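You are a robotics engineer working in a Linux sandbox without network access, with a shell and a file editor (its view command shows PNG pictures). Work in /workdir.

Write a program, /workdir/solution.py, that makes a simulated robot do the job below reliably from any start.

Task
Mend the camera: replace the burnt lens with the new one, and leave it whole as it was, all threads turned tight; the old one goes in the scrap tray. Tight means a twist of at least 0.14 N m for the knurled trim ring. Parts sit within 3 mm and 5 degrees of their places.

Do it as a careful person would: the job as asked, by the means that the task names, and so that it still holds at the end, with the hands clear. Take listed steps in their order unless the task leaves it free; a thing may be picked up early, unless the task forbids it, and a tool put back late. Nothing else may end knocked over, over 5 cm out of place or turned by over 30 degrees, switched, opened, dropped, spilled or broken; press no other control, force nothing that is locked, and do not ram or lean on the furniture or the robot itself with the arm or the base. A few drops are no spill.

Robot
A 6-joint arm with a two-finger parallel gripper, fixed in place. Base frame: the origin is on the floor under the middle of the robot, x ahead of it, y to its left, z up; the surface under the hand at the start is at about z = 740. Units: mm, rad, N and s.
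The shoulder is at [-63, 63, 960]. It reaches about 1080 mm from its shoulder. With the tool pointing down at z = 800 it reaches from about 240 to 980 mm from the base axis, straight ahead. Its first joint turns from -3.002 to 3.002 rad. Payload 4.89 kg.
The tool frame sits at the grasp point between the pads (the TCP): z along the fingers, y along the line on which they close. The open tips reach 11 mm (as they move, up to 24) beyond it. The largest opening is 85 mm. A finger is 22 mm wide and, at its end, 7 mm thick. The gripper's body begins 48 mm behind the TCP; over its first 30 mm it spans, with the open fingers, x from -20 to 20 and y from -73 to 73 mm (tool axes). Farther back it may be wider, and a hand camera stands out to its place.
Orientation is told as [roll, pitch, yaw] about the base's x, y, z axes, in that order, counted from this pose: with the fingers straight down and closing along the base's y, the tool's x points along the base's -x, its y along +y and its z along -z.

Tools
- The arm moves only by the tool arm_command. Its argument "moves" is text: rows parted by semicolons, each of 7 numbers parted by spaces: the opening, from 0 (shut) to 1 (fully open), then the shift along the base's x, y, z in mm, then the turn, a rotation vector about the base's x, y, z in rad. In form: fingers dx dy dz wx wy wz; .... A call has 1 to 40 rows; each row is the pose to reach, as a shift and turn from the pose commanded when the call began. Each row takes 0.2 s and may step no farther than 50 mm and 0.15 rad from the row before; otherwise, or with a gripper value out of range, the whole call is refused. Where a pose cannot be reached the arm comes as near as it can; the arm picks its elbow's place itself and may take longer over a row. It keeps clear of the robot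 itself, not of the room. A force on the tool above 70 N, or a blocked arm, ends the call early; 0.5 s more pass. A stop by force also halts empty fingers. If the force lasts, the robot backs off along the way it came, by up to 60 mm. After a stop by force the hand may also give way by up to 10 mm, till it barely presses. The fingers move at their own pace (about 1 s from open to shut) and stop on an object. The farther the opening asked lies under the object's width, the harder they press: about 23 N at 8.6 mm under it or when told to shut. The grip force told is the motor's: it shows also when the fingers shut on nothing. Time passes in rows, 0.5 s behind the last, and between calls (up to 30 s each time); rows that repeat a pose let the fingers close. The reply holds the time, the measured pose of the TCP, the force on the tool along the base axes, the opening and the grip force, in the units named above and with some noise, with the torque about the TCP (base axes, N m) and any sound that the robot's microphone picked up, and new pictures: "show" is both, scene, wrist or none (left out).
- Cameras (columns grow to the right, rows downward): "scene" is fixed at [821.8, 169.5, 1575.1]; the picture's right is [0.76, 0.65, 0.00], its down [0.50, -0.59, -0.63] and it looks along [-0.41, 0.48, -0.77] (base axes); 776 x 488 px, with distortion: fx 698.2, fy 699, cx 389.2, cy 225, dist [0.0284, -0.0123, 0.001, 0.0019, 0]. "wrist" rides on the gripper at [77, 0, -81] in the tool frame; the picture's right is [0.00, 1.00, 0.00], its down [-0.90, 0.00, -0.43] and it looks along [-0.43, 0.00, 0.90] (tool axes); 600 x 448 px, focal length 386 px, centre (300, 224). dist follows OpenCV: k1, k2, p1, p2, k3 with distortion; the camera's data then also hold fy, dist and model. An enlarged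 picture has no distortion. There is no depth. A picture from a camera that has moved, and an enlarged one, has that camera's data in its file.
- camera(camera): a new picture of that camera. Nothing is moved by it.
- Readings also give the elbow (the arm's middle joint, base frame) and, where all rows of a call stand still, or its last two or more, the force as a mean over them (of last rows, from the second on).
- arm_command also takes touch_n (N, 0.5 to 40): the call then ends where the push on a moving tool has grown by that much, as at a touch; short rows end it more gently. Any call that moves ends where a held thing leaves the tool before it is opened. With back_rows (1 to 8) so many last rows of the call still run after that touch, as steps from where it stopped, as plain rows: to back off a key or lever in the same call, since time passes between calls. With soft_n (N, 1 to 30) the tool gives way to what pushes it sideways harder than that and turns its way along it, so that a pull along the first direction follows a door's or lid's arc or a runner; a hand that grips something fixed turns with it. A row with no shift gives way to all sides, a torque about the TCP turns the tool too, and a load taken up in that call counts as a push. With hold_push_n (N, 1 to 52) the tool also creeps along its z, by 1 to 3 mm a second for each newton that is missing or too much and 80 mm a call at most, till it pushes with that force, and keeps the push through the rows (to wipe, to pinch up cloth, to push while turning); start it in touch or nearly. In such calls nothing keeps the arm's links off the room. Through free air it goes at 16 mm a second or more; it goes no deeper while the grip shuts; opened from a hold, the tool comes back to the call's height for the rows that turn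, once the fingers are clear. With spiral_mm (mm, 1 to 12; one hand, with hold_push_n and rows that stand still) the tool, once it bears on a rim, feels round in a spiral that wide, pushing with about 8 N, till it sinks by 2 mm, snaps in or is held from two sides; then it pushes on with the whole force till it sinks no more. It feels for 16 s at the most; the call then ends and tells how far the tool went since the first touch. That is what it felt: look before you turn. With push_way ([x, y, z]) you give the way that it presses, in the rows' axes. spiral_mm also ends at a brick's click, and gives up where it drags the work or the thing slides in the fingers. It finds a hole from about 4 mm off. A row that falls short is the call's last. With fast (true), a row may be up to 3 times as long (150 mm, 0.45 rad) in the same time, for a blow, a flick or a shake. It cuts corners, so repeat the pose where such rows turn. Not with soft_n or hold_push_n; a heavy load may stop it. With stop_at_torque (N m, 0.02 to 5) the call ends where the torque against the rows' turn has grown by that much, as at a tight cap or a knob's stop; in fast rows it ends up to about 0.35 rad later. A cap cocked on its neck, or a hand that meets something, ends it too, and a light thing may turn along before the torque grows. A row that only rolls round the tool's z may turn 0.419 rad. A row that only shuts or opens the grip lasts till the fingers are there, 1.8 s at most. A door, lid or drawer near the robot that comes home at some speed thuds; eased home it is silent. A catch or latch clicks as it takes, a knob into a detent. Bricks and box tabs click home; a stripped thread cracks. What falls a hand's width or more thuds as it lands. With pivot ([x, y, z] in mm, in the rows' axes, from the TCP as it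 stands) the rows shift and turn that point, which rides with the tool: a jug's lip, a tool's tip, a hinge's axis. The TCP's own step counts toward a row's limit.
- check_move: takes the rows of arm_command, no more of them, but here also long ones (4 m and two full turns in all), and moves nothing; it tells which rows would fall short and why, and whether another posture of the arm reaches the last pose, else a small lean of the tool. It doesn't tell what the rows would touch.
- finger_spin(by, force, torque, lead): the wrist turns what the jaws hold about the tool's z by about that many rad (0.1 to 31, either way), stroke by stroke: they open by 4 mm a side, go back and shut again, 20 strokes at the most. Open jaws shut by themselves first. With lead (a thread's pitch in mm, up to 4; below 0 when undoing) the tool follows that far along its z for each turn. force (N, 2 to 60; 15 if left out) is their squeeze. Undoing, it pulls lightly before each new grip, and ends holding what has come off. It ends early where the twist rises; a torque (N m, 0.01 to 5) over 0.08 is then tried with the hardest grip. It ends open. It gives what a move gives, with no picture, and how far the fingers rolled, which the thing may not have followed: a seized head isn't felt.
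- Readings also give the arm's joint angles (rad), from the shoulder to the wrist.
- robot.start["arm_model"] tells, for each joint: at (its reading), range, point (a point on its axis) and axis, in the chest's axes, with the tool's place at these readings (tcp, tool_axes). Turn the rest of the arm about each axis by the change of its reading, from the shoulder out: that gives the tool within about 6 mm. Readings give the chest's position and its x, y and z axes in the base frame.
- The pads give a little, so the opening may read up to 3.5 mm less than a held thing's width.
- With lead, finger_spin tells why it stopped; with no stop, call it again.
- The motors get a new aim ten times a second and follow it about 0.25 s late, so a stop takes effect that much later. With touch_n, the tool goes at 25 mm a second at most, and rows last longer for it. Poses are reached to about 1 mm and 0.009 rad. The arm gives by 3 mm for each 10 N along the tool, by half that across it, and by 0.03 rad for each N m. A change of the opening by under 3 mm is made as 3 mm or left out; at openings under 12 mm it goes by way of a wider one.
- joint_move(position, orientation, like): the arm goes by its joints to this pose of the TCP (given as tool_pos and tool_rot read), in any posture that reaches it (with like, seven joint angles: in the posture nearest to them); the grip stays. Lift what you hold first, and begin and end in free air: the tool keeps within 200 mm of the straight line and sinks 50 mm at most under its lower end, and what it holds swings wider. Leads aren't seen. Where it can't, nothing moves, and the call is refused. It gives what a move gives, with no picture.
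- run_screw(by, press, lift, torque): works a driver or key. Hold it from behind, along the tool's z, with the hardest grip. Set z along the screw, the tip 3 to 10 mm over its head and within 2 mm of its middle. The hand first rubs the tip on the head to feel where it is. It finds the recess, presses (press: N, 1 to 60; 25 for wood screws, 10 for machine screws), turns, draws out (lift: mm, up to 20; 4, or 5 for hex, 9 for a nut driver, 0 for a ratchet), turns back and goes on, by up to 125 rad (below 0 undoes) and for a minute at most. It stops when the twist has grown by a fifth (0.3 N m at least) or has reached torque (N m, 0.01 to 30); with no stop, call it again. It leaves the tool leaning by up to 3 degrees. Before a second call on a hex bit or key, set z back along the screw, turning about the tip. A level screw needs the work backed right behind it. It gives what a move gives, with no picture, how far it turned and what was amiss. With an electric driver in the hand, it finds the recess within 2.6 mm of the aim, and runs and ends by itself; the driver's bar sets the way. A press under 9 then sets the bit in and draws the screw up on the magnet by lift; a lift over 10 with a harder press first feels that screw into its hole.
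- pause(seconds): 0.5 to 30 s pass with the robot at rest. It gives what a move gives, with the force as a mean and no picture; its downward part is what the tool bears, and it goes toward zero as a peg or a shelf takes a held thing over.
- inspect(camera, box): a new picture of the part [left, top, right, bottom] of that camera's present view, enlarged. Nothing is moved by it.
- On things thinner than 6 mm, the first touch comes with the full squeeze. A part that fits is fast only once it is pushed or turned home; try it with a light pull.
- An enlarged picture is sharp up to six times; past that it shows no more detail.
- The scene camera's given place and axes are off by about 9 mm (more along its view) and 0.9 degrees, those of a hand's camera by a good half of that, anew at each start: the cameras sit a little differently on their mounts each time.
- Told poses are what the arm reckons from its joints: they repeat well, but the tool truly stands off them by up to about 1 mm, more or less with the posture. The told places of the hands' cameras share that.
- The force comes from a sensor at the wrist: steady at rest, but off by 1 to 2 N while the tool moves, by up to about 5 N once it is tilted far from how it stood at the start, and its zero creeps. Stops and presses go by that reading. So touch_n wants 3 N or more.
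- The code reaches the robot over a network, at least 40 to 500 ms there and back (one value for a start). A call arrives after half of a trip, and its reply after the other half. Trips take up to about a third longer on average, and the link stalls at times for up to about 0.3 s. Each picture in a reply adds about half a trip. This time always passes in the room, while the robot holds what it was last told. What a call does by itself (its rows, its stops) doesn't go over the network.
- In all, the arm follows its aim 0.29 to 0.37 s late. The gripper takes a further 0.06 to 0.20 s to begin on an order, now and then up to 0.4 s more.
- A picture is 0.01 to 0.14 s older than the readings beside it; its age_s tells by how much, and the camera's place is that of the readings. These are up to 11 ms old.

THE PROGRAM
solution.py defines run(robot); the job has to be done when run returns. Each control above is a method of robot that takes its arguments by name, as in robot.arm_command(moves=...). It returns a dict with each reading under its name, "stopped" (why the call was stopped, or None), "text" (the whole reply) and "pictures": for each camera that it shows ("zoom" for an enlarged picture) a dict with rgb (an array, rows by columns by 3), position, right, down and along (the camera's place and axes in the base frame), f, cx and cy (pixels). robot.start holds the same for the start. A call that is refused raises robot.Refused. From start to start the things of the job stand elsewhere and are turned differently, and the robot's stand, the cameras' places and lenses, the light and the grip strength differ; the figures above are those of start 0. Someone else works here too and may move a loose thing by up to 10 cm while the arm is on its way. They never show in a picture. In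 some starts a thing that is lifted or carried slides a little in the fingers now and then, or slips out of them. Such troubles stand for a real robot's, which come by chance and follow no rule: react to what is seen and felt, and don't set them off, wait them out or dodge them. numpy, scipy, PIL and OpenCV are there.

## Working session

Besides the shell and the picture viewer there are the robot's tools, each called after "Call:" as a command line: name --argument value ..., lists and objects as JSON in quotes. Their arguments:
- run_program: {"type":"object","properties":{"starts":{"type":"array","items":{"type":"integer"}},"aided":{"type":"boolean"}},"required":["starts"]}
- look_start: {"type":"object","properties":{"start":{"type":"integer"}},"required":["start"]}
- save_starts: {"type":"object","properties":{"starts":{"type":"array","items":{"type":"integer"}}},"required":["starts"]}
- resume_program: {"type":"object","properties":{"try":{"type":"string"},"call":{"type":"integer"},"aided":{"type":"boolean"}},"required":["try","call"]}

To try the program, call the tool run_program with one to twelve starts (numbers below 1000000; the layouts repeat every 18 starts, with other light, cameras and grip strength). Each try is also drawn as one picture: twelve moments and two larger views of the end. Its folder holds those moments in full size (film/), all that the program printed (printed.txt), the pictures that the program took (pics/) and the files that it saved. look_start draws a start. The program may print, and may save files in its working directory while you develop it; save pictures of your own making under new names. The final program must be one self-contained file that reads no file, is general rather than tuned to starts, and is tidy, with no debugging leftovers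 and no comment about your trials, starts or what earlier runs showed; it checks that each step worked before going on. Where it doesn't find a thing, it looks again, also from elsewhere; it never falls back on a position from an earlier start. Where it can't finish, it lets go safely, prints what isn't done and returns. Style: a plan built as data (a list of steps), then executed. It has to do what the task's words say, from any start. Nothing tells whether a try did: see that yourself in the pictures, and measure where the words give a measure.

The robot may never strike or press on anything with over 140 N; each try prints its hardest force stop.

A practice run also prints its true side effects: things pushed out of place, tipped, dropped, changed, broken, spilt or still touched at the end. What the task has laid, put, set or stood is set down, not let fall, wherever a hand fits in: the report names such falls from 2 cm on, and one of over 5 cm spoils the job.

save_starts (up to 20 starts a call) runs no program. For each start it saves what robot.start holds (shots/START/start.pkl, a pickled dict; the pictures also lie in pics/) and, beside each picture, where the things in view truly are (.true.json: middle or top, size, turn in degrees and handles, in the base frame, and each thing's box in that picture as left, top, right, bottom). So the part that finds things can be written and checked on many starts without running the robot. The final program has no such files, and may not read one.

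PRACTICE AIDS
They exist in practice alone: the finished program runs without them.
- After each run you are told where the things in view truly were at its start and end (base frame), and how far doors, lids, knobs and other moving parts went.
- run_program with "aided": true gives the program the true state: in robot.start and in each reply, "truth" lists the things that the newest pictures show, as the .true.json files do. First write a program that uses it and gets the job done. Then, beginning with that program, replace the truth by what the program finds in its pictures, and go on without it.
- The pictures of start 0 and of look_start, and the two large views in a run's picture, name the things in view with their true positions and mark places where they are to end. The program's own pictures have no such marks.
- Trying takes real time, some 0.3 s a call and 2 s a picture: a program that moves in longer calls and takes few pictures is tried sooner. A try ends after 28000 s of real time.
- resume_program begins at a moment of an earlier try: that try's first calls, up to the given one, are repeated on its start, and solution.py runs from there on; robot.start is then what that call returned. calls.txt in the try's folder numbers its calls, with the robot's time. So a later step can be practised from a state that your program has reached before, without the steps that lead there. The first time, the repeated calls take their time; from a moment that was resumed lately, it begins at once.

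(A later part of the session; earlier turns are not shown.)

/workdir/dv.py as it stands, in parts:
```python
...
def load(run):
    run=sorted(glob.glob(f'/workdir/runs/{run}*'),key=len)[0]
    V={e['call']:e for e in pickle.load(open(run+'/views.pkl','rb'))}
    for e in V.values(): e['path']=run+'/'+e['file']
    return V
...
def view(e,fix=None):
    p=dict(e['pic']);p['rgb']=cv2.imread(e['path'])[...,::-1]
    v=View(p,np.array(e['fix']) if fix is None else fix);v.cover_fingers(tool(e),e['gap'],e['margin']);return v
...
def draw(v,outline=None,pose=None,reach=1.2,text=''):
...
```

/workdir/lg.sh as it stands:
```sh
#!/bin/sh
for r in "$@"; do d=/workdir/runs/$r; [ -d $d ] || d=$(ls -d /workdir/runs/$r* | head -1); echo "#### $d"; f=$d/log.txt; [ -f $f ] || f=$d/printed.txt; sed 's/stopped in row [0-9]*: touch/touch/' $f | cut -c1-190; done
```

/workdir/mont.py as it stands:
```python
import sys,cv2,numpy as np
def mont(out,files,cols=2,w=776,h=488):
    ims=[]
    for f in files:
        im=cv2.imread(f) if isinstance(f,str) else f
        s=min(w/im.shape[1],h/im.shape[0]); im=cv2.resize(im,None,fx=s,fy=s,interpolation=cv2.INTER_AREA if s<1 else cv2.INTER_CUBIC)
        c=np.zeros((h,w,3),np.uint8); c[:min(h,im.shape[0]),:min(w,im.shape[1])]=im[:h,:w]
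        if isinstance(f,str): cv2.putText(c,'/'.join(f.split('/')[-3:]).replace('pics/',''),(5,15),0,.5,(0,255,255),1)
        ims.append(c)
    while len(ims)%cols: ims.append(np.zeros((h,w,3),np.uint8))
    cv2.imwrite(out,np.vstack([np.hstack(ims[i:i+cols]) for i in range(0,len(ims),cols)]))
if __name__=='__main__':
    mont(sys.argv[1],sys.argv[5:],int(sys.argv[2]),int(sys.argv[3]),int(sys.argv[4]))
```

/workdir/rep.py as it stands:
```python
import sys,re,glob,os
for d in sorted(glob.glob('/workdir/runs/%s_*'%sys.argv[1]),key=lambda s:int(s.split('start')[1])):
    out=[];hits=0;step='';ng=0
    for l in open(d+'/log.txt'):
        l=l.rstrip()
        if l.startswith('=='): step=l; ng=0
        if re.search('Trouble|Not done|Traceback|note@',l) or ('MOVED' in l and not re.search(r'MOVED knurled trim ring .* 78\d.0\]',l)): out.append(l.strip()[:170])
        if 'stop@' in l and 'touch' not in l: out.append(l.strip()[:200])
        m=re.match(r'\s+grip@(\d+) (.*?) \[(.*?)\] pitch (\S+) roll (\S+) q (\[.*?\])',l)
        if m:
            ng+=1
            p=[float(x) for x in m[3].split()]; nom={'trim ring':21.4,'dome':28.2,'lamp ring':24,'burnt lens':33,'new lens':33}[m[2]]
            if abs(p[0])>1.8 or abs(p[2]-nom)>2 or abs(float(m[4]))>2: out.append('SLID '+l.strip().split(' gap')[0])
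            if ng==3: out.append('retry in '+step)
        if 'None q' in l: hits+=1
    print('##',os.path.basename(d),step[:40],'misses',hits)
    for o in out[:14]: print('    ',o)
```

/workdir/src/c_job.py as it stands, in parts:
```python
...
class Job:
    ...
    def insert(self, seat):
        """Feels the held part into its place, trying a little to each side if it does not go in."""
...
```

Call:
run_program --starts '[100,101,102,103,104,105,106,107,108,109,110,111]'

```text
start 100: the program ran to its end; ended at 584 s after 284 calls; force stops 0; side effects: none; picture: runs/035_start100/film.png
truly, at the start (base frame, mm): new lens middle [564.0, 591.0, 752.0], turned 56.0 degrees; lamp ring middle [610.0, 660.0, 776.0], turned 0.0 degrees; clear dome middle [610.0, 660.0, 792.0], turned 0.0 degrees; knurled trim ring middle [610.0, 660.0, 774.0], turned 0.0 degrees; burnt lens middle [610.0, 660.0, 778.0], turned 0.0 degrees; wdc scrap top [444.0, 588.0, 744.0], turned -91.0 degrees
truly, at the end (base frame, mm): new lens middle [610.0, 660.0, 778.0], turned 0.0 degrees; lamp ring middle [611.0, 660.0, 776.0], turned 0.0 degrees; clear dome middle [611.0, 660.0, 792.0], turned -1.0 degrees; knurled trim ring middle [610.0, 660.0, 774.0], turned -1.0 degrees; burnt lens middle [445.0, 588.0, 756.0], turned 0.0 degrees; wdc scrap top [444.0, 588.0, 744.0], turned -91.0 degrees; scrap tray middle [444.0, 588.0, 753.0], turned -91.0 degrees; keypad board middle [260.0, 590.0, 764.0], turned 0.0 degrees; switch plate middle [260.0, 670.0, 756.0], turned 0.0 degrees; plate holder middle [260.0, 670.0, 747.0], turned 0.0 degrees; camera parts holder middle [795.0, 680.0, 743.0], turned 0.0 degrees; leaflet middle [656.0, 925.0, 873.0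], turned 1.0 degrees
The camera is mended.

start 101: the program ran to its end; ended at 588 s after 286 calls; force stops 0; side effects: none; picture: runs/035_start101/film.png
truly, at the start (base frame, mm): new lens middle [404.0, 533.0, 752.0], turned -22.0 degrees; lamp ring middle [560.0, 660.0, 776.0], turned 0.0 degrees; clear dome middle [560.0, 660.0, 792.0], turned 0.0 degrees; knurled trim ring middle [560.0, 660.0, 774.0], turned 0.0 degrees; burnt lens middle [560.0, 660.0, 778.0], turned 0.0 degrees; wdc scrap top [390.0, 710.0, 744.0], turned 0.0 degrees; keypad case middle [30.0, 650.0, 750.0], turned 0.0 degrees; keypad board middle [210.0, 590.0, 764.0], turned 0.0 degrees; switch plate middle [210.0, 670.0, 756.0], turned 0.0 degrees; plate holder middle [210.0, 670.0, 747.0], turned 0.0 degrees; volume knob middle [210.0, 745.0, 753.0], turned 0.0 degrees
truly, at the end (base frame, mm): new lens middle [560.0, 660.0, 778.0], turned 0.0 degrees; lamp ring middle [560.0, 660.0, 776.0], turned 0.0 degrees; clear dome middle [560.0, 660.0, 792.0], turned -1.0 degrees; knurled trim ring middle [560.0, 660.0, 774.0], turned -1.0 degrees; burnt lens middle [386.0, 718.0, 756.0], turned 0.0 degrees; wdc scrap top [390.0, 710.0, 744.0], turned 0.0 degrees; scrap tray middle [390.0, 710.0, 753.0], turned 0.0 degrees; switch plate middle [210.0, 670.0, 756.0], turned 0.0 degrees; plate holder middle [210.0, 670.0, 747.0], turned 0.0 degrees; camera parts holder middle [745.0, 680.0, 743.0], turned 0.0 degrees; volume knob middle [210.0, 745.0, 753.0], turned 0.0 degrees; leaflet middle [654.0, 917.0, 873.0], turned 0.0 degrees
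The camera is mended.

start 102: the program ran to its end; ended at 561 s after 285 calls; force stops 0; side effects: none; picture: runs/035_start102/film.png
truly, at the start (base frame, mm): new lens middle [448.0, 565.0, 752.0], turned -166.0 degrees; lamp ring middle [610.0, 660.0, 776.0], turned 0.0 degrees; clear dome middle [610.0, 660.0, 792.0], turned 0.0 degrees; knurled trim ring middle [610.0, 660.0, 774.0], turned 0.0 degrees; burnt lens middle [610.0, 660.0, 778.0], turned 0.0 degrees; wdc scrap top [440.0, 710.0, 744.0], turned 0.0 degrees
truly, at the end (base frame, mm): new lens middle [610.0, 660.0, 778.0], turned -180.0 degrees; lamp ring middle [610.0, 659.0, 776.0], turned 1.0 degrees; clear dome middle [610.0, 660.0, 792.0], turned -1.0 degrees; knurled trim ring middle [610.0, 660.0, 774.0], turned 0.0 degrees; burnt lens middle [441.0, 711.0, 756.0], turned 0.0 degrees; wdc scrap top [440.0, 710.0, 744.0], turned 0.0 degrees; scrap tray middle [440.0, 710.0, 753.0], turned 0.0 degrees; keypad board middle [260.0, 590.0, 764.0], turned 0.0 degrees; switch plate middle [260.0, 670.0, 756.0], turned 0.0 degrees; plate holder middle [260.0, 670.0, 747.0], turned 0.0 degrees; volume knob middle [260.0, 745.0, 753.0], turned 0.0 degrees; camera parts holder middle [795.0, 680.0, 743.0], turned 0.0 degrees; leaflet middle [597.0, 937.0, 873.0], turned -4.0 degrees
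The camera is mended.

start 103: the program ran to its end; ended at 669 s after 302 calls; force stops 0; side effects: none; picture: runs/035_start103/film.png
truly, at the start (base frame, mm): new lens middle [479.0, 511.0, 752.0], turned -144.0 degrees; lamp ring middle [610.0, 660.0, 776.0], turned 0.0 degrees; clear dome middle [610.0, 660.0, 792.0], turned 0.0 degrees; knurled trim ring middle [610.0, 660.0, 774.0], turned 0.0 degrees; burnt lens middle [610.0, 660.0, 778.0], turned 0.0 degrees; wdc scrap top [443.0, 630.0, 744.0], turned 88.0 degrees; keypad case middle [80.0, 650.0, 750.0], turned 0.0 degrees; keypad board middle [260.0, 590.0, 764.0], turned 0.0 degrees; switch plate middle [260.0, 670.0, 756.0], turned 0.0 degrees; plate holder middle [260.0, 670.0, 747.0], turned 0.0 degrees
truly, at the end (base frame, mm): new lens middle [610.0, 659.0, 778.0], turned 180.0 degrees; lamp ring middle [610.0, 660.0, 776.0], turned 0.0 degrees; clear dome middle [611.0, 660.0, 792.0], turned 0.0 degrees; knurled trim ring middle [610.0, 660.0, 774.0], turned -5.0 degrees; burnt lens middle [444.0, 630.0, 756.0], turned 15.0 degrees; wdc scrap top [443.0, 630.0, 744.0], turned 88.0 degrees; scrap tray middle [443.0, 630.0, 753.0], turned 88.0 degrees; switch plate middle [260.0, 670.0, 756.0], turned 0.0 degrees; plate holder middle [260.0, 670.0, 747.0], turned 0.0 degrees; volume knob middle [260.0, 745.0, 753.0], turned 0.0 degrees; camera parts holder middle [795.0, 680.0, 743.0], turned 0.0 degrees; leaflet middle [701.0, 927.0, 873.0], turned -2.0 degrees
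The camera is mended.

start 104: the program ran to its end; ended at 580 s after 294 calls; force stops 0; side effects: none; picture: runs/035_start104/film.png
truly, at the start (base frame, mm): new lens middle [456.0, 645.0, 752.0], turned -51.0 degrees; lamp ring middle [560.0, 760.0, 776.0], turned 0.0 degrees; clear dome middle [560.0, 760.0, 792.0], turned 0.0 degrees; knurled trim ring middle [560.0, 760.0, 774.0], turned 0.0 degrees; burnt lens middle [560.0, 760.0, 778.0], turned 0.0 degrees; wdc scrap top [390.0, 810.0, 744.0], turned 0.0 degrees
truly, at the end (base frame, mm): new lens middle [560.0, 760.0, 778.0], turned -90.0 degrees; lamp ring middle [560.0, 760.0, 776.0], turned 0.0 degrees; clear dome middle [560.0, 759.0, 792.0], turned 0.0 degrees; knurled trim ring middle [560.0, 760.0, 774.0], turned -1.0 degrees; burnt lens middle [390.0, 809.0, 756.0], turned 0.0 degrees; wdc scrap top [390.0, 810.0, 744.0], turned 0.0 degrees; scrap tray middle [390.0, 810.0, 753.0], turned 0.0 degrees; switch plate middle [210.0, 770.0, 756.0], turned 0.0 degrees; plate holder middle [210.0, 770.0, 747.0], turned 0.0 degrees; camera parts holder middle [745.0, 780.0, 743.0], turned 0.0 degrees; volume knob middle [210.0, 845.0, 753.0], turned 0.0 degrees; leaflet middle [475.0, 1032.0, 873.0], turned 5.0 degrees
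The camera is mended.

start 105: the program ran to its end; ended at 587 s after 305 calls; force stops 0; side effects: none; picture: runs/035_start105/film.png
truly, at the start (base frame, mm): new lens middle [517.0, 519.0, 752.0], turned 6.0 degrees; lamp ring middle [610.0, 660.0, 776.0], turned 0.0 degrees; clear dome middle [610.0, 660.0, 792.0], turned 0.0 degrees; knurled trim ring middle [610.0, 660.0, 774.0], turned 0.0 degrees; burnt lens middle [610.0, 660.0, 778.0], turned 0.0 degrees; wdc scrap top [468.0, 677.0, 744.0], turned -88.0 degrees
truly, at the end (base frame, mm): new lens middle [610.0, 660.0, 778.0], turned 0.0 degrees; lamp ring middle [610.0, 660.0, 776.0], turned 0.0 degrees; clear dome middle [610.0, 660.0, 792.0], turned 0.0 degrees; knurled trim ring middle [610.0, 660.0, 774.0], turned -1.0 degrees; burnt lens middle [476.0, 672.0, 756.0], turned 0.0 degrees; wdc scrap top [468.0, 677.0, 744.0], turned -88.0 degrees; scrap tray middle [468.0, 677.0, 753.0], turned -88.0 degrees; keypad board middle [260.0, 590.0, 764.0], turned 0.0 degrees; switch plate middle [260.0, 670.0, 756.0], turned 0.0 degrees; plate holder middle [260.0, 670.0, 747.0], turned 0.0 degrees; volume knob middle [260.0, 745.0, 753.0], turned 0.0 degrees; camera parts holder middle [795.0, 680.0, 743.0], turned 0.0 degrees
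The camera is mended.

start 106: the program ran to its end; ended at 584 s after 298 calls; force stops 0; side effects: none; picture: runs/035_start106/film.png
truly, at the start (base frame, mm): new lens middle [728.0, 528.0, 752.0], turned -138.0 degrees; lamp ring middle [660.0, 660.0, 776.0], turned 0.0 degrees; clear dome middle [660.0, 660.0, 792.0], turned 0.0 degrees; knurled trim ring middle [660.0, 660.0, 774.0], turned 0.0 degrees; burnt lens middle [660.0, 660.0, 778.0], turned 0.0 degrees; wdc scrap top [503.0, 694.0, 744.0], turned -62.0 degrees; keypad board middle [310.0, 590.0, 764.0], turned 0.0 degrees; switch plate middle [310.0, 670.0, 756.0], turned 0.0 degrees; plate holder middle [310.0, 670.0, 747.0], turned 0.0 degrees; volume knob middle [310.0, 745.0, 753.0], turned 0.0 degrees; keypad case middle [130.0, 650.0, 750.0], turned 0.0 degrees; scrap tray middle [503.0, 694.0, 753.0], turned -62.0 degrees
truly, at the end (base frame, mm): new lens middle [660.0, 660.0, 778.0], turned -180.0 degrees; lamp ring middle [660.0, 660.0, 776.0], turned 0.0 degrees; clear dome middle [660.0, 660.0, 792.0], turned 0.0 degrees; knurled trim ring middle [660.0, 660.0, 774.0], turned -2.0 degrees; burnt lens middle [503.0, 693.0, 756.0], turned 15.0 degrees; wdc scrap top [503.0, 694.0, 744.0], turned -62.0 degrees; scrap tray middle [503.0, 694.0, 753.0], turned -62.0 degrees; keypad board middle [310.0, 590.0, 764.0], turned 0.0 degrees; switch plate middle [310.0, 670.0, 756.0], turned 0.0 degrees; plate holder middle [310.0, 670.0, 747.0], turned 0.0 degrees; volume knob middle [310.0, 745.0, 753.0], turned 0.0 degrees; camera parts holder middle [845.0, 680.0, 743.0], turned 0.0 degrees; leaflet middle [662.0, 934.0, 873.0], turned 1.0 degrees
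The camera is mended.

start 107: the program ran to its end; ended at 565 s after 291 calls; force stops 0; side effects: none; picture: runs/035_start107/film.png
truly, at the start (base frame, mm): new lens middle [353.0, 602.0, 752.0], turned -106.0 degrees; lamp ring middle [510.0, 660.0, 776.0], turned 0.0 degrees; clear dome middle [510.0, 660.0, 792.0], turned 0.0 degrees; knurled trim ring middle [510.0, 660.0, 774.0], turned 0.0 degrees; burnt lens middle [510.0, 660.0, 778.0], turned 0.0 degrees; wdc scrap top [340.0, 710.0, 744.0], turned 0.0 degrees
truly, at the end (base frame, mm): new lens middle [510.0, 660.0, 778.0], turned -90.0 degrees; lamp ring middle [510.0, 660.0, 776.0], turned 0.0 degrees; clear dome middle [510.0, 660.0, 792.0], turned 0.0 degrees; knurled trim ring middle [510.0, 660.0, 774.0], turned -1.0 degrees; burnt lens middle [340.0, 712.0, 756.0], turned 0.0 degrees; wdc scrap top [340.0, 710.0, 744.0], turned 0.0 degrees; scrap tray middle [340.0, 710.0, 753.0], turned 0.0 degrees; switch plate middle [160.0, 670.0, 756.0], turned 0.0 degrees; plate holder middle [160.0, 670.0, 747.0], turned 0.0 degrees; camera parts holder middle [695.0, 680.0, 743.0], turned 0.0 degrees; leaflet middle [531.0, 939.0, 873.0], turned -1.0 degrees
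The camera is mended.

start 108: the program ran to its end; ended at 635 s after 264 calls; force stops 0; side effects: none; picture: runs/035_start108/film.png
truly, at the start (base frame, mm): new lens middle [515.0, 496.0, 752.0], turned -35.0 degrees; lamp ring middle [610.0, 660.0, 776.0], turned 0.0 degrees; clear dome middle [610.0, 660.0, 792.0], turned 0.0 degrees; knurled trim ring middle [610.0, 660.0, 774.0], turned 0.0 degrees; burnt lens middle [610.0, 660.0, 778.0], turned 0.0 degrees; wdc scrap top [440.0, 710.0, 744.0], turned 0.0 degrees; keypad board middle [260.0, 590.0, 764.0], turned 0.0 degrees; switch plate middle [260.0, 670.0, 756.0], turned 0.0 degrees; plate holder middle [260.0, 670.0, 747.0], turned 0.0 degrees
truly, at the end (base frame, mm): new lens middle [610.0, 660.0, 778.0], turned -90.0 degrees; lamp ring middle [610.0, 660.0, 776.0], turned 0.0 degrees; clear dome middle [610.0, 660.0, 792.0], turned 0.0 degrees; knurled trim ring middle [610.0, 660.0, 774.0], turned 0.0 degrees; burnt lens middle [440.0, 711.0, 756.0], turned 0.0 degrees; wdc scrap top [440.0, 710.0, 744.0], turned 0.0 degrees; scrap tray middle [440.0, 710.0, 753.0], turned 0.0 degrees; keypad board middle [260.0, 590.0, 764.0], turned 0.0 degrees; switch plate middle [260.0, 670.0, 756.0], turned 0.0 degrees; plate holder middle [260.0, 670.0, 747.0], turned 0.0 degrees; volume knob middle [260.0, 745.0, 753.0], turned 0.0 degrees; camera parts holder middle [795.0, 680.0, 743.0], turned 0.0 degrees; leaflet middle [569.0, 926.0, 873.0], turned -6.0 degrees
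The camera is mended.

start 109: the program ran to its end; ended at 568 s after 292 calls; force stops 0; side effects: none; picture: runs/035_start109/film.png
truly, at the start (base frame, mm): new lens middle [495.0, 491.0, 752.0], turned -85.0 degrees; lamp ring middle [510.0, 660.0, 776.0], turned 0.0 degrees; clear dome middle [510.0, 660.0, 792.0], turned 0.0 degrees; knurled trim ring middle [510.0, 660.0, 774.0], turned 0.0 degrees; burnt lens middle [510.0, 660.0, 778.0], turned 0.0 degrees; wdc scrap top [340.0, 710.0, 744.0], turned 0.0 degrees
truly, at the end (base frame, mm): new lens middle [511.0, 660.0, 778.0], turned -90.0 degrees; lamp ring middle [510.0, 660.0, 776.0], turned -14.0 degrees; clear dome middle [510.0, 660.0, 792.0], turned -12.0 degrees; knurled trim ring middle [510.0, 660.0, 774.0], turned -1.0 degrees; burnt lens middle [335.0, 717.0, 756.0], turned 0.0 degrees; wdc scrap top [340.0, 710.0, 744.0], turned 0.0 degrees; scrap tray middle [340.0, 710.0, 753.0], turned 0.0 degrees; switch plate middle [160.0, 670.0, 756.0], turned 0.0 degrees; plate holder middle [160.0, 670.0, 747.0], turned 0.0 degrees; camera parts holder middle [695.0, 680.0, 743.0], turned 0.0 degrees; leaflet middle [573.0, 938.0, 873.0], turned -2.0 degrees
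The camera is mended.

start 110: the program ran to its end; ended at 676 s after 283 calls; force stops 0; side effects: none; picture: runs/035_start110/film.png
truly, at the start (base frame, mm): new lens middle [490.0, 611.0, 752.0], turned -134.0 degrees; lamp ring middle [510.0, 710.0, 776.0], turned 0.0 degrees; clear dome middle [510.0, 710.0, 792.0], turned 0.0 degrees; knurled trim ring middle [510.0, 710.0, 774.0], turned 0.0 degrees; burnt lens middle [510.0, 710.0, 778.0], turned 0.0 degrees; wdc scrap top [373.0, 632.0, 744.0], turned 163.0 degrees; keypad board middle [160.0, 640.0, 764.0], turned 0.0 degrees; switch plate middle [160.0, 720.0, 756.0], turned 0.0 degrees; plate holder middle [160.0, 720.0, 747.0], turned 0.0 degrees; keypad case middle [-20.0, 700.0, 750.0], turned 0.0 degrees; volume knob middle [160.0, 795.0, 753.0], turned 0.0 degrees; scrap tray middle [373.0, 632.0, 753.0], turned 163.0 degrees; leaflet middle [-20.0, 999.0, 873.0], turned 0.0 degrees
truly, at the end (base frame, mm): new lens middle [510.0, 710.0, 778.0], turned -180.0 degrees; lamp ring middle [510.0, 710.0, 776.0], turned 0.0 degrees; clear dome middle [510.0, 710.0, 792.0], turned -1.0 degrees; knurled trim ring middle [510.0, 710.0, 774.0], turned 0.0 degrees; burnt lens middle [373.0, 632.0, 756.0], turned 0.0 degrees; wdc scrap top [373.0, 632.0, 744.0], turned 163.0 degrees; scrap tray middle [373.0, 632.0, 753.0], turned 163.0 degrees; keypad board middle [160.0, 640.0, 764.0], turned 0.0 degrees; switch plate middle [160.0, 720.0, 756.0], turned 0.0 degrees; plate holder middle [160.0, 720.0, 747.0], turned 0.0 degrees; camera parts holder middle [695.0, 730.0, 743.0], turned 0.0 degrees; leaflet middle [569.0, 976.0, 873.0], turned -1.0 degrees
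The camera is mended.

start 111: the program ran to its end; ended at 583 s after 273 calls; force stops 0; side effects: none; picture: runs/035_start111/film.png
truly, at the start (base frame, mm): new lens middle [723.0, 554.0, 752.0], turned -93.0 degrees; lamp ring middle [660.0, 660.0, 776.0], turned 0.0 degrees; clear dome middle [660.0, 660.0, 792.0], turned 0.0 degrees; knurled trim ring middle [660.0, 660.0, 774.0], turned 0.0 degrees; burnt lens middle [660.0, 660.0, 778.0], turned 0.0 degrees; wdc scrap top [567.0, 510.0, 744.0], turned -9.0 degrees; scrap tray middle [567.0, 510.0, 753.0], turned -9.0 degrees
truly, at the end (base frame, mm): new lens middle [660.0, 660.0, 778.0], turned -90.0 degrees; lamp ring middle [660.0, 659.0, 776.0], turned 0.0 degrees; clear dome middle [660.0, 660.0, 792.0], turned -7.0 degrees; knurled trim ring middle [660.0, 660.0, 774.0], turned -1.0 degrees; burnt lens middle [567.0, 509.0, 756.0], turned 0.0 degrees; wdc scrap top [567.0, 510.0, 744.0], turned -9.0 degrees; scrap tray middle [567.0, 510.0, 753.0], turned -9.0 degrees; keypad board middle [310.0, 590.0, 764.0], turned 0.0 degrees; switch plate middle [310.0, 670.0, 756.0], turned 0.0 degrees; plate holder middle [310.0, 670.0, 747.0], turned 0.0 degrees; volume knob middle [310.0, 745.0, 753.0], turned 0.0 degrees; camera parts holder middle [845.0, 680.0, 743.0], turned 0.0 degrees; leaflet middle [727.0, 933.0, 873.0], turned 3.0 degrees
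The camera is mended.
```

```bash
cd /workdir; python3 rep.py 035 | grep -v "retry in"; ./lg.sh 035_start109 | sed -n 14,110p | cut -c1-170
```

```text
## 035_start100 == take the hand away @282 t=579 cpu=42 misses 0
## 035_start101 == take the hand away @284 t=583 cpu=38 misses 0
## 035_start102 == take the hand away @283 t=557 cpu=34 misses 0
## 035_start103 == take the hand away @300 t=663 cpu=49 misses 3
     SLID grip@112 lamp ring [-0.37 0.07 21.15] pitch 0.4 roll -0.2 q [0.27, 0.93]
## 035_start104 == take the hand away @292 t=576 cpu=34 misses 0
## 035_start105 == take the hand away @303 t=583 cpu=41 misses 0
## 035_start106 == take the hand away @296 t=580 cpu=44 misses 1
## 035_start107 == take the hand away @289 t=560 cpu=36 misses 2
## 035_start108 == take the hand away @262 t=629 cpu=35 misses 0
## 035_start109 == take the hand away @290 t=563 cpu=35 misses 1
     SLID grip@74 dome [-2.46 0.27 33.16] pitch -15.0 roll 0.3 q [0.11, 0.35]
     SLID grip@79 dome [-1.83 0.69 26.83] pitch -1.6 roll -2.1 q [0.28, 0.59]
## 035_start110 == take the hand away @281 t=670 cpu=36 misses 0
     SLID grip@249 trim ring [0.76 0.05 16.05] pitch -0.3 roll 0.0 q [0.15, 0.89]
     SLID grip@255 trim ring [0.74 0.25 16.05] pitch -0.3 roll 0.0 q [0.91, 0.91]
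## 035_start111 == take the hand away @271 t=578 cpu=38 misses 0
== lay the trim ring aside @50 t=137 cpu=14
   grip@52 trim ring [0.04 0.89 23.19] pitch -0.2 roll -0.5 q [0.39, 0.86] gap 58.0 gf 23.8 <511.3 658.1 786.6 y150 t0.2> 
   spot@56 [409.02, 550.19, 739.6]
   grip@57 trim ring [-0.15 0.24 23.19] pitch -0.2 roll -0.5 q [0.88, 0.88] gap 58.0 gf 24.1 <409.2 550.8 821.7 y1 t0.4> 
   stop@60 touch [409.0, 549.6, 762.8] [0.1, 0.3, 0.3] 58.0
   release@60 trim ring [-102.1 -108.3    0. ]
   examine@63 trim ring <409.1 549.4 739.8 y1 t0.0> q [0.91] 
== lay the dome aside @63 t=161 cpu=16
   check_mounted@67 dome <511.1 658.2 771.6 y0 t0.0> q [0.87, 0.87] 
   grip@74 dome [-2.46 0.27 33.16] pitch -15.0 roll 0.3 q [0.11, 0.35] gap 46.4 gf 6.7 <512.7 660.4 780.4 y0 t15.0> 
   spot@78 [595.02, 496.19, 739.6]
   grip@79 dome [-1.83 0.69 26.83] pitch -1.6 roll -2.1 q [0.28, 0.59] gap 46.4 gf 7.2 <595.7 497.8 811.4 y-0 t2.5> 
   stop@82 touch [593.4, 494.5, 764.8] [-0.1, 0.1, 0.1] 46.0
   release@82 dome [  84.2 -161.9   -1.6]
   examine@85 dome <595.9 496.3 739.6 y-1 t0.0> q [0.71] 
== lay the lamp ring aside @85 t=196 cpu=16
   check_mounted@89 lamp ring <511.8 658.9 771.7 y1 t0.0> q [0.7, 0.69] 
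   grip@95 lamp ring [-0.17 0.00 23.79] pitch -0.1 roll -0.2 q [0.75, 0.76] gap 37.6 gf 22.0 <511.8 658.9 794.4 y0 t0.0> 
   spot@99 [532.02, 556.19, 739.6]
   grip@100 lamp ring [-0.07 -0.09 23.79] pitch -0.1 roll -0.2 q [0.92, 0.92] gap 37.6 gf 21.9 <531.8 556.2 800.2 y0 t0.0> 
   stop@103 touch [532.1, 556.2, 763.4] [0.1, 0.7, 0.0] 37.6
   release@103 lamp ring [  21.3 -102.     0. ]
   examine@106 lamp ring <532.3 556.2 739.5 y0 t0.0> q [0.88] 
== put the burnt lens in the scrap tray @106 t=227 cpu=18
   check_mounted@110 burnt lens <511.7 658.6 765.5 y-1 t0.0> q [0.75, 0.76] 
   grip@116 burnt lens [0.60 -0.14 33.23] pitch -0.1 roll -0.2 q [0.75, 0.77] gap 14.0 gf 23.9 <512.0 658.2 775.1 y-1 t0.0> 
   examine@120 scrap tray <336.7 716.0 739.6 y90 t0.0> q [0.63] 
   grip@122 burnt lens [0.65 -0.36 33.23] pitch -0.1 roll -0.2 q [0.82, 0.82] gap 14.0 gf 23.2 <336.3 714.9 788.3 y-1 t0.1> 
   stop@125 touch [336.8, 716.6, 776.6] [-0.1, 0.3, 0.1] 14.0
   release@125 burnt lens [-174.3   57.6    3.8]
   examine@128 burnt lens <336.5 715.5 743.8 y-0 t0.1> q [0.47, 0.91] 
   examine@133 scrap tray <341.6 708.9 739.0 y-0 t0.1> q [0.78] 
   examine@134 burnt lens <336.2 715.3 744.1 y-0 t0.1> q [0.69, 0.91] 
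== measure the empty socket @134 t=266 cpu=23
   cal [4.916, 2.247, -2.846, -0.012, -0.001, -0.002] <511.1 658.4 739.6 y0 t0.0> [0.81 0.83 0.86 0.52 0.65 0.74 0.78 0.85 0.9  0.83]
== put the new lens in @145 t=287 cpu=24
   examine@150 new lens <495.4 489.7 739.5 y5 t0.0> q [0.83] 
   grip@162 new lens [-0.21 -0.33 33.04] pitch 0.0 roll -0.0 q [0.8, 0.8] gap 14.0 gf 24.0 <495.5 489.4 754.8 y5 t0.0> 
   grip@165 new lens [-0.63 -0.73 33.04] pitch 0.0 roll -0.0 q [0.69, 0.69] gap 14.0 gf 24.2 <511.3 658.2 787.7 y0 t0.4> 
   lined@166 True ahead 0.36 side -0.59 foot 34.8
   grip@167 new lens [-0.39 -0.23 33.04] pitch 0.0 roll -0.0 q [0.8, 0.8] gap 14.0 gf 23.4 <511.3 658.4 774.4 y0 t0.4> 
   lined@167 True ahead 0.12 side -0.10 foot 34.8
   release@169 new lens [ 0.4  0.1 26.2]
   check_mounted@172 new lens <511.8 658.2 765.4 y0 t0.0> q [0.88, 0.83] 
== put the lamp ring back @172 t=328 cpu=25
   check_mounted@175 new lens <511.8 658.4 765.4 y0 t0.0> q [0.86, 0.84] 
   examine@179 lamp ring <532.7 556.6 739.8 y0 t0.0> q [0.88] 
   grip@184 lamp ring [0.39 -0.40 24.65] pitch 0.0 roll -0.1 q [0.93, 0.93] gap 37.6 gf 21.1 <533.0 556.5 754.4 y0 t0.0> 
   grip@187 lamp ring [0.12 -0.63 24.65] pitch 0.0 roll -0.1 q [0.8, 0.8] gap 37.6 gf 21.2 <511.6 657.8 798.8 y1 t0.3> 
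   lined@188 True ahead 0.14 side 0.46 foot 53.3
   grip@189 lamp ring [0.52 -0.50 24.65] pitch 0.0 roll -0.1 q [0.73, 0.74] gap 37.6 gf 21.2 <511.2 658.6 792.9 y1 t0.3> 
   lined@193 True ahead 0.30 side 0.02 foot 53.1
   stop@196 touch [511.2, 658.9, 796.3] [-0.7, 0.7, 0.4] 37.6
   release@196 lamp ring [ 0.2 -0.1 32. ]
   check_mounted@199 lamp ring <511.4 658.5 771.8 y1 t0.0> q [0.67, 0.66] 
== put the dome back @199 t=370 cpu=27
   check_mounted@202 lamp ring <511.3 658.8 771.8 y1 t0.0> q [0.68, 0.66] 
   examine@206 dome None q [0.04, 0.05] 
   examine@212 dome <516.2 481.8 739.6 y-1 t0.0> q [0.81] 
   examine@216 dome <516.1 482.1 739.5 y-1 t0.0> q [0.69] 
   grip@226 dome [0.36 -0.40 27.95] pitch -0.1 roll 0.2 q [0.68, 0.72] gap 46.0 gf 5.5 <516.3 482.2 754.3 y-1 t0.0> 
   grip@229 dome [0.72 -0.51 27.95] pitch -0.1 roll 0.2 q [0.45, 0.47] gap 46.0 gf 6.2 <510.9 657.4 798.3 y0 t0.3> 
   lined@231 True ahead 0.50 side -0.52 foot 45.0
   grip@232 dome [0.53 -0.41 27.95] pitch -0.1 roll 0.2 q [0.37, 0.36] gap 46.0 gf 5.3 <512.1 659.1 784.6 y0 t0.3> 
   lined@233 True ahead -0.21 side 0.27 foot 45.3
   stop@235 touch [511.0, 659.1, 799.2] [-0.2, 0.4, 0.8] 46.0
   release@235 dome [-0.   0.2 31.6]
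   check_mounted@238 dome <511.1 658.7 771.6 y0 t0.0> q [0.87, 0.87] 
== put the trim ring back @238 t=425 cpu=29
   check_mounted@241 dome <510.9 658.2 771.6 y0 t0.0> q [0.87, 0.87] 
   examine@245 trim ring <409.4 549.2 739.7 y1 t0.0> q [0.9] 
   grip@251 trim ring [0.17 -0.41 20.60] pitch -0.3 roll 0.0 q [0.86, 0.85] gap 58.0 gf 23.1 <409.9 548.4 753.9 y0 t0.0> 
   grip@254 trim ring [-0.16 -0.21 20.60] pitch -0.3 roll 0.0 q [0.9, 0.9] gap 58.0 gf 22.6 <512.0 658.8 824.0 y4 t0.2> 
   lined@257 True ahead -0.35 side -0.27 foot 47.9
   grip@258 trim ring [0.05 -0.17 20.60] pitch -0.3 roll 0.0 q [0.92, 0.92] gap 58.0 gf 22.5 <510.8 657.6 787.5 y4 t0.2> 
   dome@258 True [-0.14  0.28 32.02] [0.88] 
   lined@263 True ahead -0.05 side 0.14 foot 47.7
   stop@266 touch [510.7, 658.1, 790.1] [-0.7, 0.3, -0.2] 58.0
   release@266 trim ring [-0.3 -0.3 29.9]
   check_mounted@269 trim ring <511.0 658.1 769.6 y4 t0.2> q [0.86, 0.57] 
== turn the trim ring tight @269 t=477 cpu=32
   check_mounted@273 trim ring <511.3 658.1 769.5 y4 t0.2> q [0.82, 0.61] 
   spin {'by': 20, 'force': 20, 'lead': 1.5, 'torque': 0.35} the twist at the wrist rose to the torque asked for [511.7, 659.2, 789.2] [0.0, -0.014, 0.571] 12.706 73.2
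   check_mounted@284 trim ring <511.2 658.1 766.6 y3 t0.2> q [0.81, 0.81] 
== see that the burnt lens is still in the tray @284 t=559 cpu=33
   examine@289 scrap tray <341.5 709.1 739.3 y-0 t0.1> q [0.73] 
   examine@290 burnt lens <336.4 715.4 744.3 y-0 t0.1> q [0.69, 0.91] 
== take the hand away @290 t=563 cpu=35
The camera is mended.
```

View /workdir/runs/035_start109/film.png

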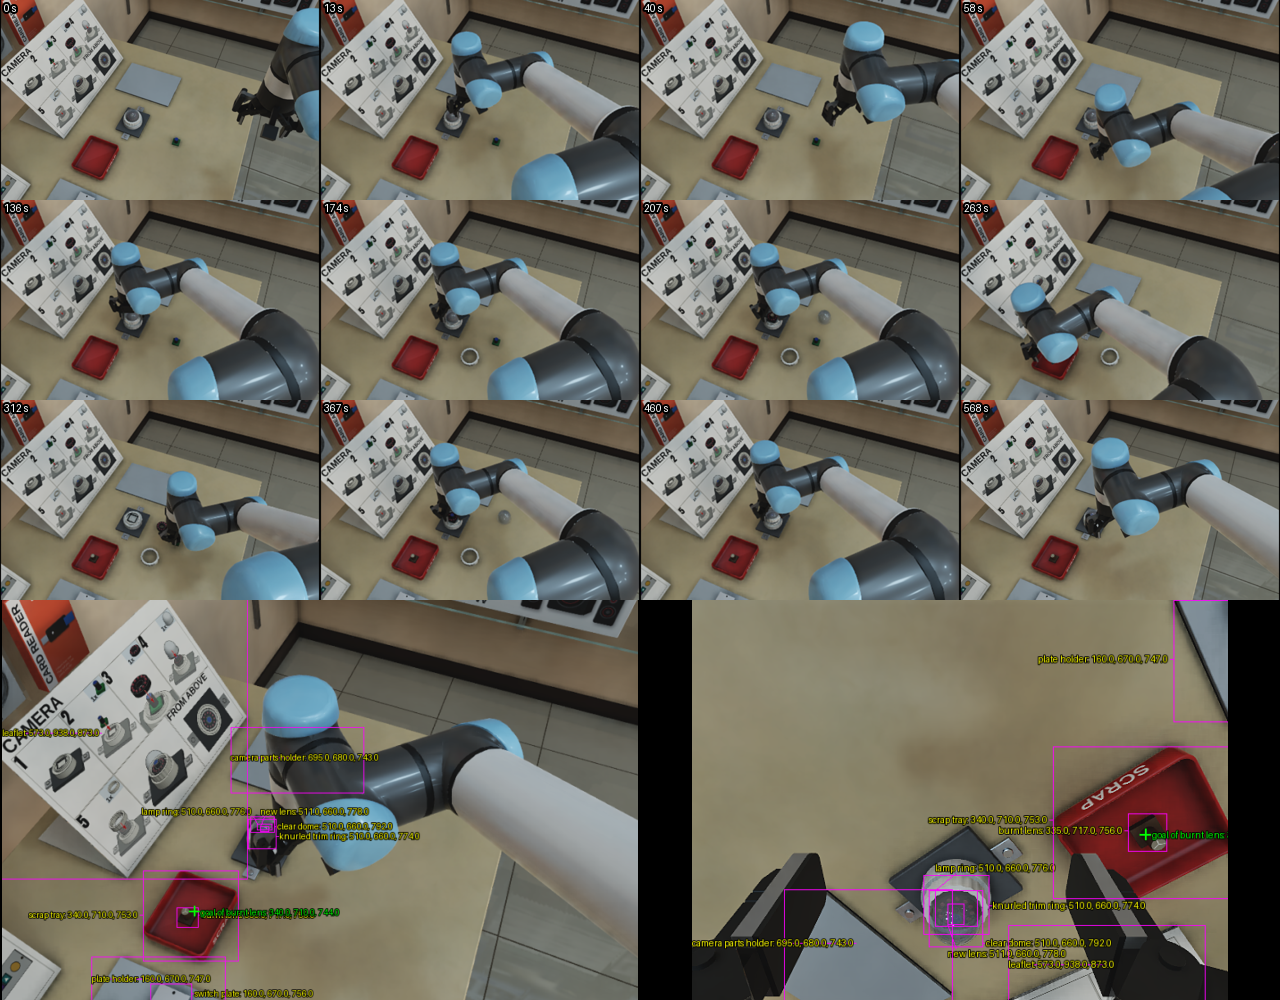

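```bash
cd /workdir && for d in runs/035_*; do echo $d $(grep -m1 "check_mounted.*lamp" $d/log.txt | cut -c20-80) "| dome gf" $(grep "grip@.* dome" $d/log.txt | sed 's/.* q \(\[[^]]*\]\) gap \(\S*\) gf \(\S*\).*/\1 \2 \3;/' | tr -d '\n'); grep "examine.*scrap" $d/log.txt | sed 's/.*scrap tray//' | tr -d '\n'; echo; done
cat > /tmp/a.py <<'P'
import sys; sys.path.insert(0,'/workdir')
from dv import *
V=load('035_start109')
ims=[]
for c in (74,79,229,232):
    e=V[c]; v=view(e); ims.append(draw(v,text=c))
cv2.imwrite('/workdir/m.png',np.vstack([np.hstack(ims[:2]),np.hstack(ims[2:])]))
P
python3 /tmp/a.py
```

```text
runs/035_start100 lamp ring <610.4 660.0 772.7 y15 t0.0> q [0.67, 0.68] | dome gf [0.47, 0.52] 45.9 9.2;[0.8, 0.79] 45.9 9.7;[0.82, 0.8] 45.9 10.5;[0.52, 0.55] 45.9 9.8;[0.48, 0.52] 45.9 9.9;
 <445.1 588.0 740.2 y90 t0.0> q [0.74]  <445.4 588.5 740.2 y90 t0.0> q [0.64]  <444.8 588.4 740.0 y90 t0.0> q [0.88]  <445.1 588.4 740.1 y90 t0.1> q [0.88] 
runs/035_start101 lamp ring <560.5 660.3 771.8 y-15 t0.0> q [0.65, 0.65] | dome gf [0.41, 0.36] 46.0 7.9;[0.71, 0.66] 46.0 6.6;[0.73, 0.72] 46.0 7.8;[0.43, 0.43] 46.0 8.1;[0.35, 0.35] 46.0 7.9;
 <390.6 710.6 740.5 y-0 t0.0> q [0.78]  <386.4 718.3 739.6 y90 t0.0> q [0.62]  <391.3 711.3 739.0 y-0 t0.1> q [0.79]  <390.6 711.1 739.0 y-0 t0.1> q [0.73] 
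runs/035_start102 lamp ring <610.1 660.0 772.8 y15 t0.0> q [0.67, 0.67] | dome gf [0.45, 0.47] 46.0 10.9;[0.76, 0.81] 46.0 11.2;[0.78, 0.79] 46.0 11.6;[0.48, 0.49] 46.0 11.7;[0.47, 0.49] 46.0 11.0;
 <440.3 710.8 740.9 y-0 t0.1> q [0.74]  <441.0 711.3 740.3 y-0 t0.0> q [0.7]  <440.7 710.8 740.4 y-0 t0.0> q [0.87]  <440.6 710.9 740.1 y-0 t0.0> q [0.88] 
runs/035_start103 1 lamp ring <610.4 659.2 771.8 y-15 t0.0> q [0.69, 0.68] | dome gf [0.46, 0.52] 46.4 8.5;[0.74, 0.7] 46.4 8.2;[0.78, 0.78] 46.0 8.4;[0.48, 0.47] 46.0 7.9;[0.48, 0.48] 46.0 8.2;
 <443.2 629.8 740.2 y88 t0.0> q [0.87]  <443.9 630.1 739.5 y88 t0.0> q [0.82]  <443.4 629.8 739.5 y88 t0.0> q [0.89]  <443.7 629.8 739.2 y88 t0.0> q [0.89] 
runs/035_start104 lamp ring <560.8 759.5 771.7 y-15 t0.0> q [0.65, 0.64] | dome gf [0.44, 0.43] 46.0 7.7;[0.66, 0.72] 46.0 7.5;[0.71, 0.73] 45.6 7.1;[0.4, 0.48] 45.6 7.2;[0.35, 0.46] 45.6 7.3;
 <390.4 810.5 740.3 y0 t0.1> q [0.81]  <390.9 809.4 739.8 y-0 t0.1> q [0.64]  <390.8 810.2 739.7 y-0 t0.0> q [0.72]  <390.8 810.2 739.7 y-0 t0.1> q [0.73] 
runs/035_start105 lamp ring <610.7 660.6 771.9 y-15 t0.0> q [0.71, 0.7] | dome gf [0.39, 0.41] 45.8 9.5;[0.72, 0.73] 45.8 10.0;[0.78, 0.79] 45.8 9.9;[0.48, 0.46] 45.8 10.0;[0.37, 0.42] 45.8 9.8;
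 <468.6 677.5 740.3 y92 t0.0> q [0.67]  <476.4 672.8 739.5 y2 t0.0> q [0.67]  <469.2 677.9 739.3 y92 t0.0> q [0.86]  <468.9 677.6 739.8 y92 t0.1> q [0.73] 
runs/035_start106 lamp ring <659.8 658.9 771.8 y-15 t0.0> q [0.69, 0.67] | dome gf [0.38, 0.46] 46.1 11.1;[0.75, 0.79] 46.1 10.8;[0.69, 0.7] 46.1 11.2;[0.49, 0.5] 46.1 10.7;[0.4, 0.47] 46.1 10.7;
 <502.8 693.0 740.0 y118 t0.1> q [0.82]  <502.7 692.8 739.8 y118 t0.0> q [0.68]  <502.9 693.0 740.3 y118 t0.0> q [0.76]  <503.0 692.9 740.1 y118 t0.1> q [0.75] 
runs/035_start107 lamp ring <509.8 659.8 771.9 y15 t0.0> q [0.68, 0.69] | dome gf [0.48, 0.47] 46.0 9.9;[0.76, 0.77] 46.0 9.8;[0.79, 0.78] 46.0 9.2;[0.51, 0.5] 46.0 9.7;[0.48, 0.47] 46.0 10.0;
 <340.3 709.6 739.7 y0 t0.1> q [0.87]  <340.1 712.6 739.9 y0 t0.0> q [0.62]  <340.1 710.0 739.8 y0 t0.1> q [0.73]  <339.9 710.2 739.8 y0 t0.1> q [0.73] 
runs/035_start108 lamp ring <610.4 660.1 771.8 y-15 t0.0> q [0.67, 0.67] | dome gf [0.43, 0.45] 45.5 10.9;[0.74, 0.78] 45.5 11.0;[0.69, 0.68] 45.5 10.8;[0.43, 0.47] 45.5 11.1;[0.47, 0.54] 45.5 11.1;
 <440.9 709.6 740.3 y-0 t0.1> q [0.82]  <440.9 711.4 739.4 y-0 t0.0> q [0.67]  <440.8 710.5 739.8 y-0 t0.1> q [0.87]  <440.7 710.4 739.7 y-0 t0.1> q [0.82] 
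runs/035_start109 lamp ring <511.8 658.9 771.7 y1 t0.0> q [0.7, 0.69] | dome gf [0.11, 0.35] 46.4 6.7;[0.28, 0.59] 46.4 7.2;[0.68, 0.72] 46.0 5.5;[0.45, 0.47] 46.0 6.2;[0.37, 0.36] 46.0 5.3;
 <341.7 708.0 740.0 y-0 t0.1> q [0.86]  <336.7 716.0 739.6 y90 t0.0> q [0.63]  <341.6 708.9 739.0 y-0 t0.1> q [0.78]  <341.5 709.1 739.3 y-0 t0.1> q [0.73] 
runs/035_start110 lamp ring <509.5 709.6 772.5 y-15 t0.0> q [0.69, 0.69] | dome gf [0.43, 0.47] 45.6 8.4;[0.77, 0.81] 45.6 7.7;[0.81, 0.81] 45.6 8.8;[0.42, 0.46] 45.6 9.0;[0.46, 0.48] 45.6 9.1;
 <373.0 631.2 741.0 y163 t0.1> q [0.86]  <372.5 631.8 740.7 y163 t0.0> q [0.82]  <372.3 631.6 740.8 y163 t0.1> q [0.89]  <372.6 631.5 740.7 y163 t0.1> q [0.89] 
runs/035_start111 lamp ring <660.2 659.9 771.9 y-15 t0.0> q [0.67, 0.67] | dome gf [0.35, 0.42] 45.6 12.4;[0.71, 0.79] 45.2 11.7;[0.7, 0.71] 45.6 9.3;[0.46, 0.42] 45.6 9.5;[0.41, 0.44] 45.6 9.2;
 <567.4 510.7 740.1 y171 t0.0> q [0.71]  <566.9 509.2 739.9 y171 t0.0> q [0.62]  <566.8 509.9 740.0 y171 t0.0> q [0.76]  <566.8 510.2 739.9 y171 t0.0> q [0.74] 
```

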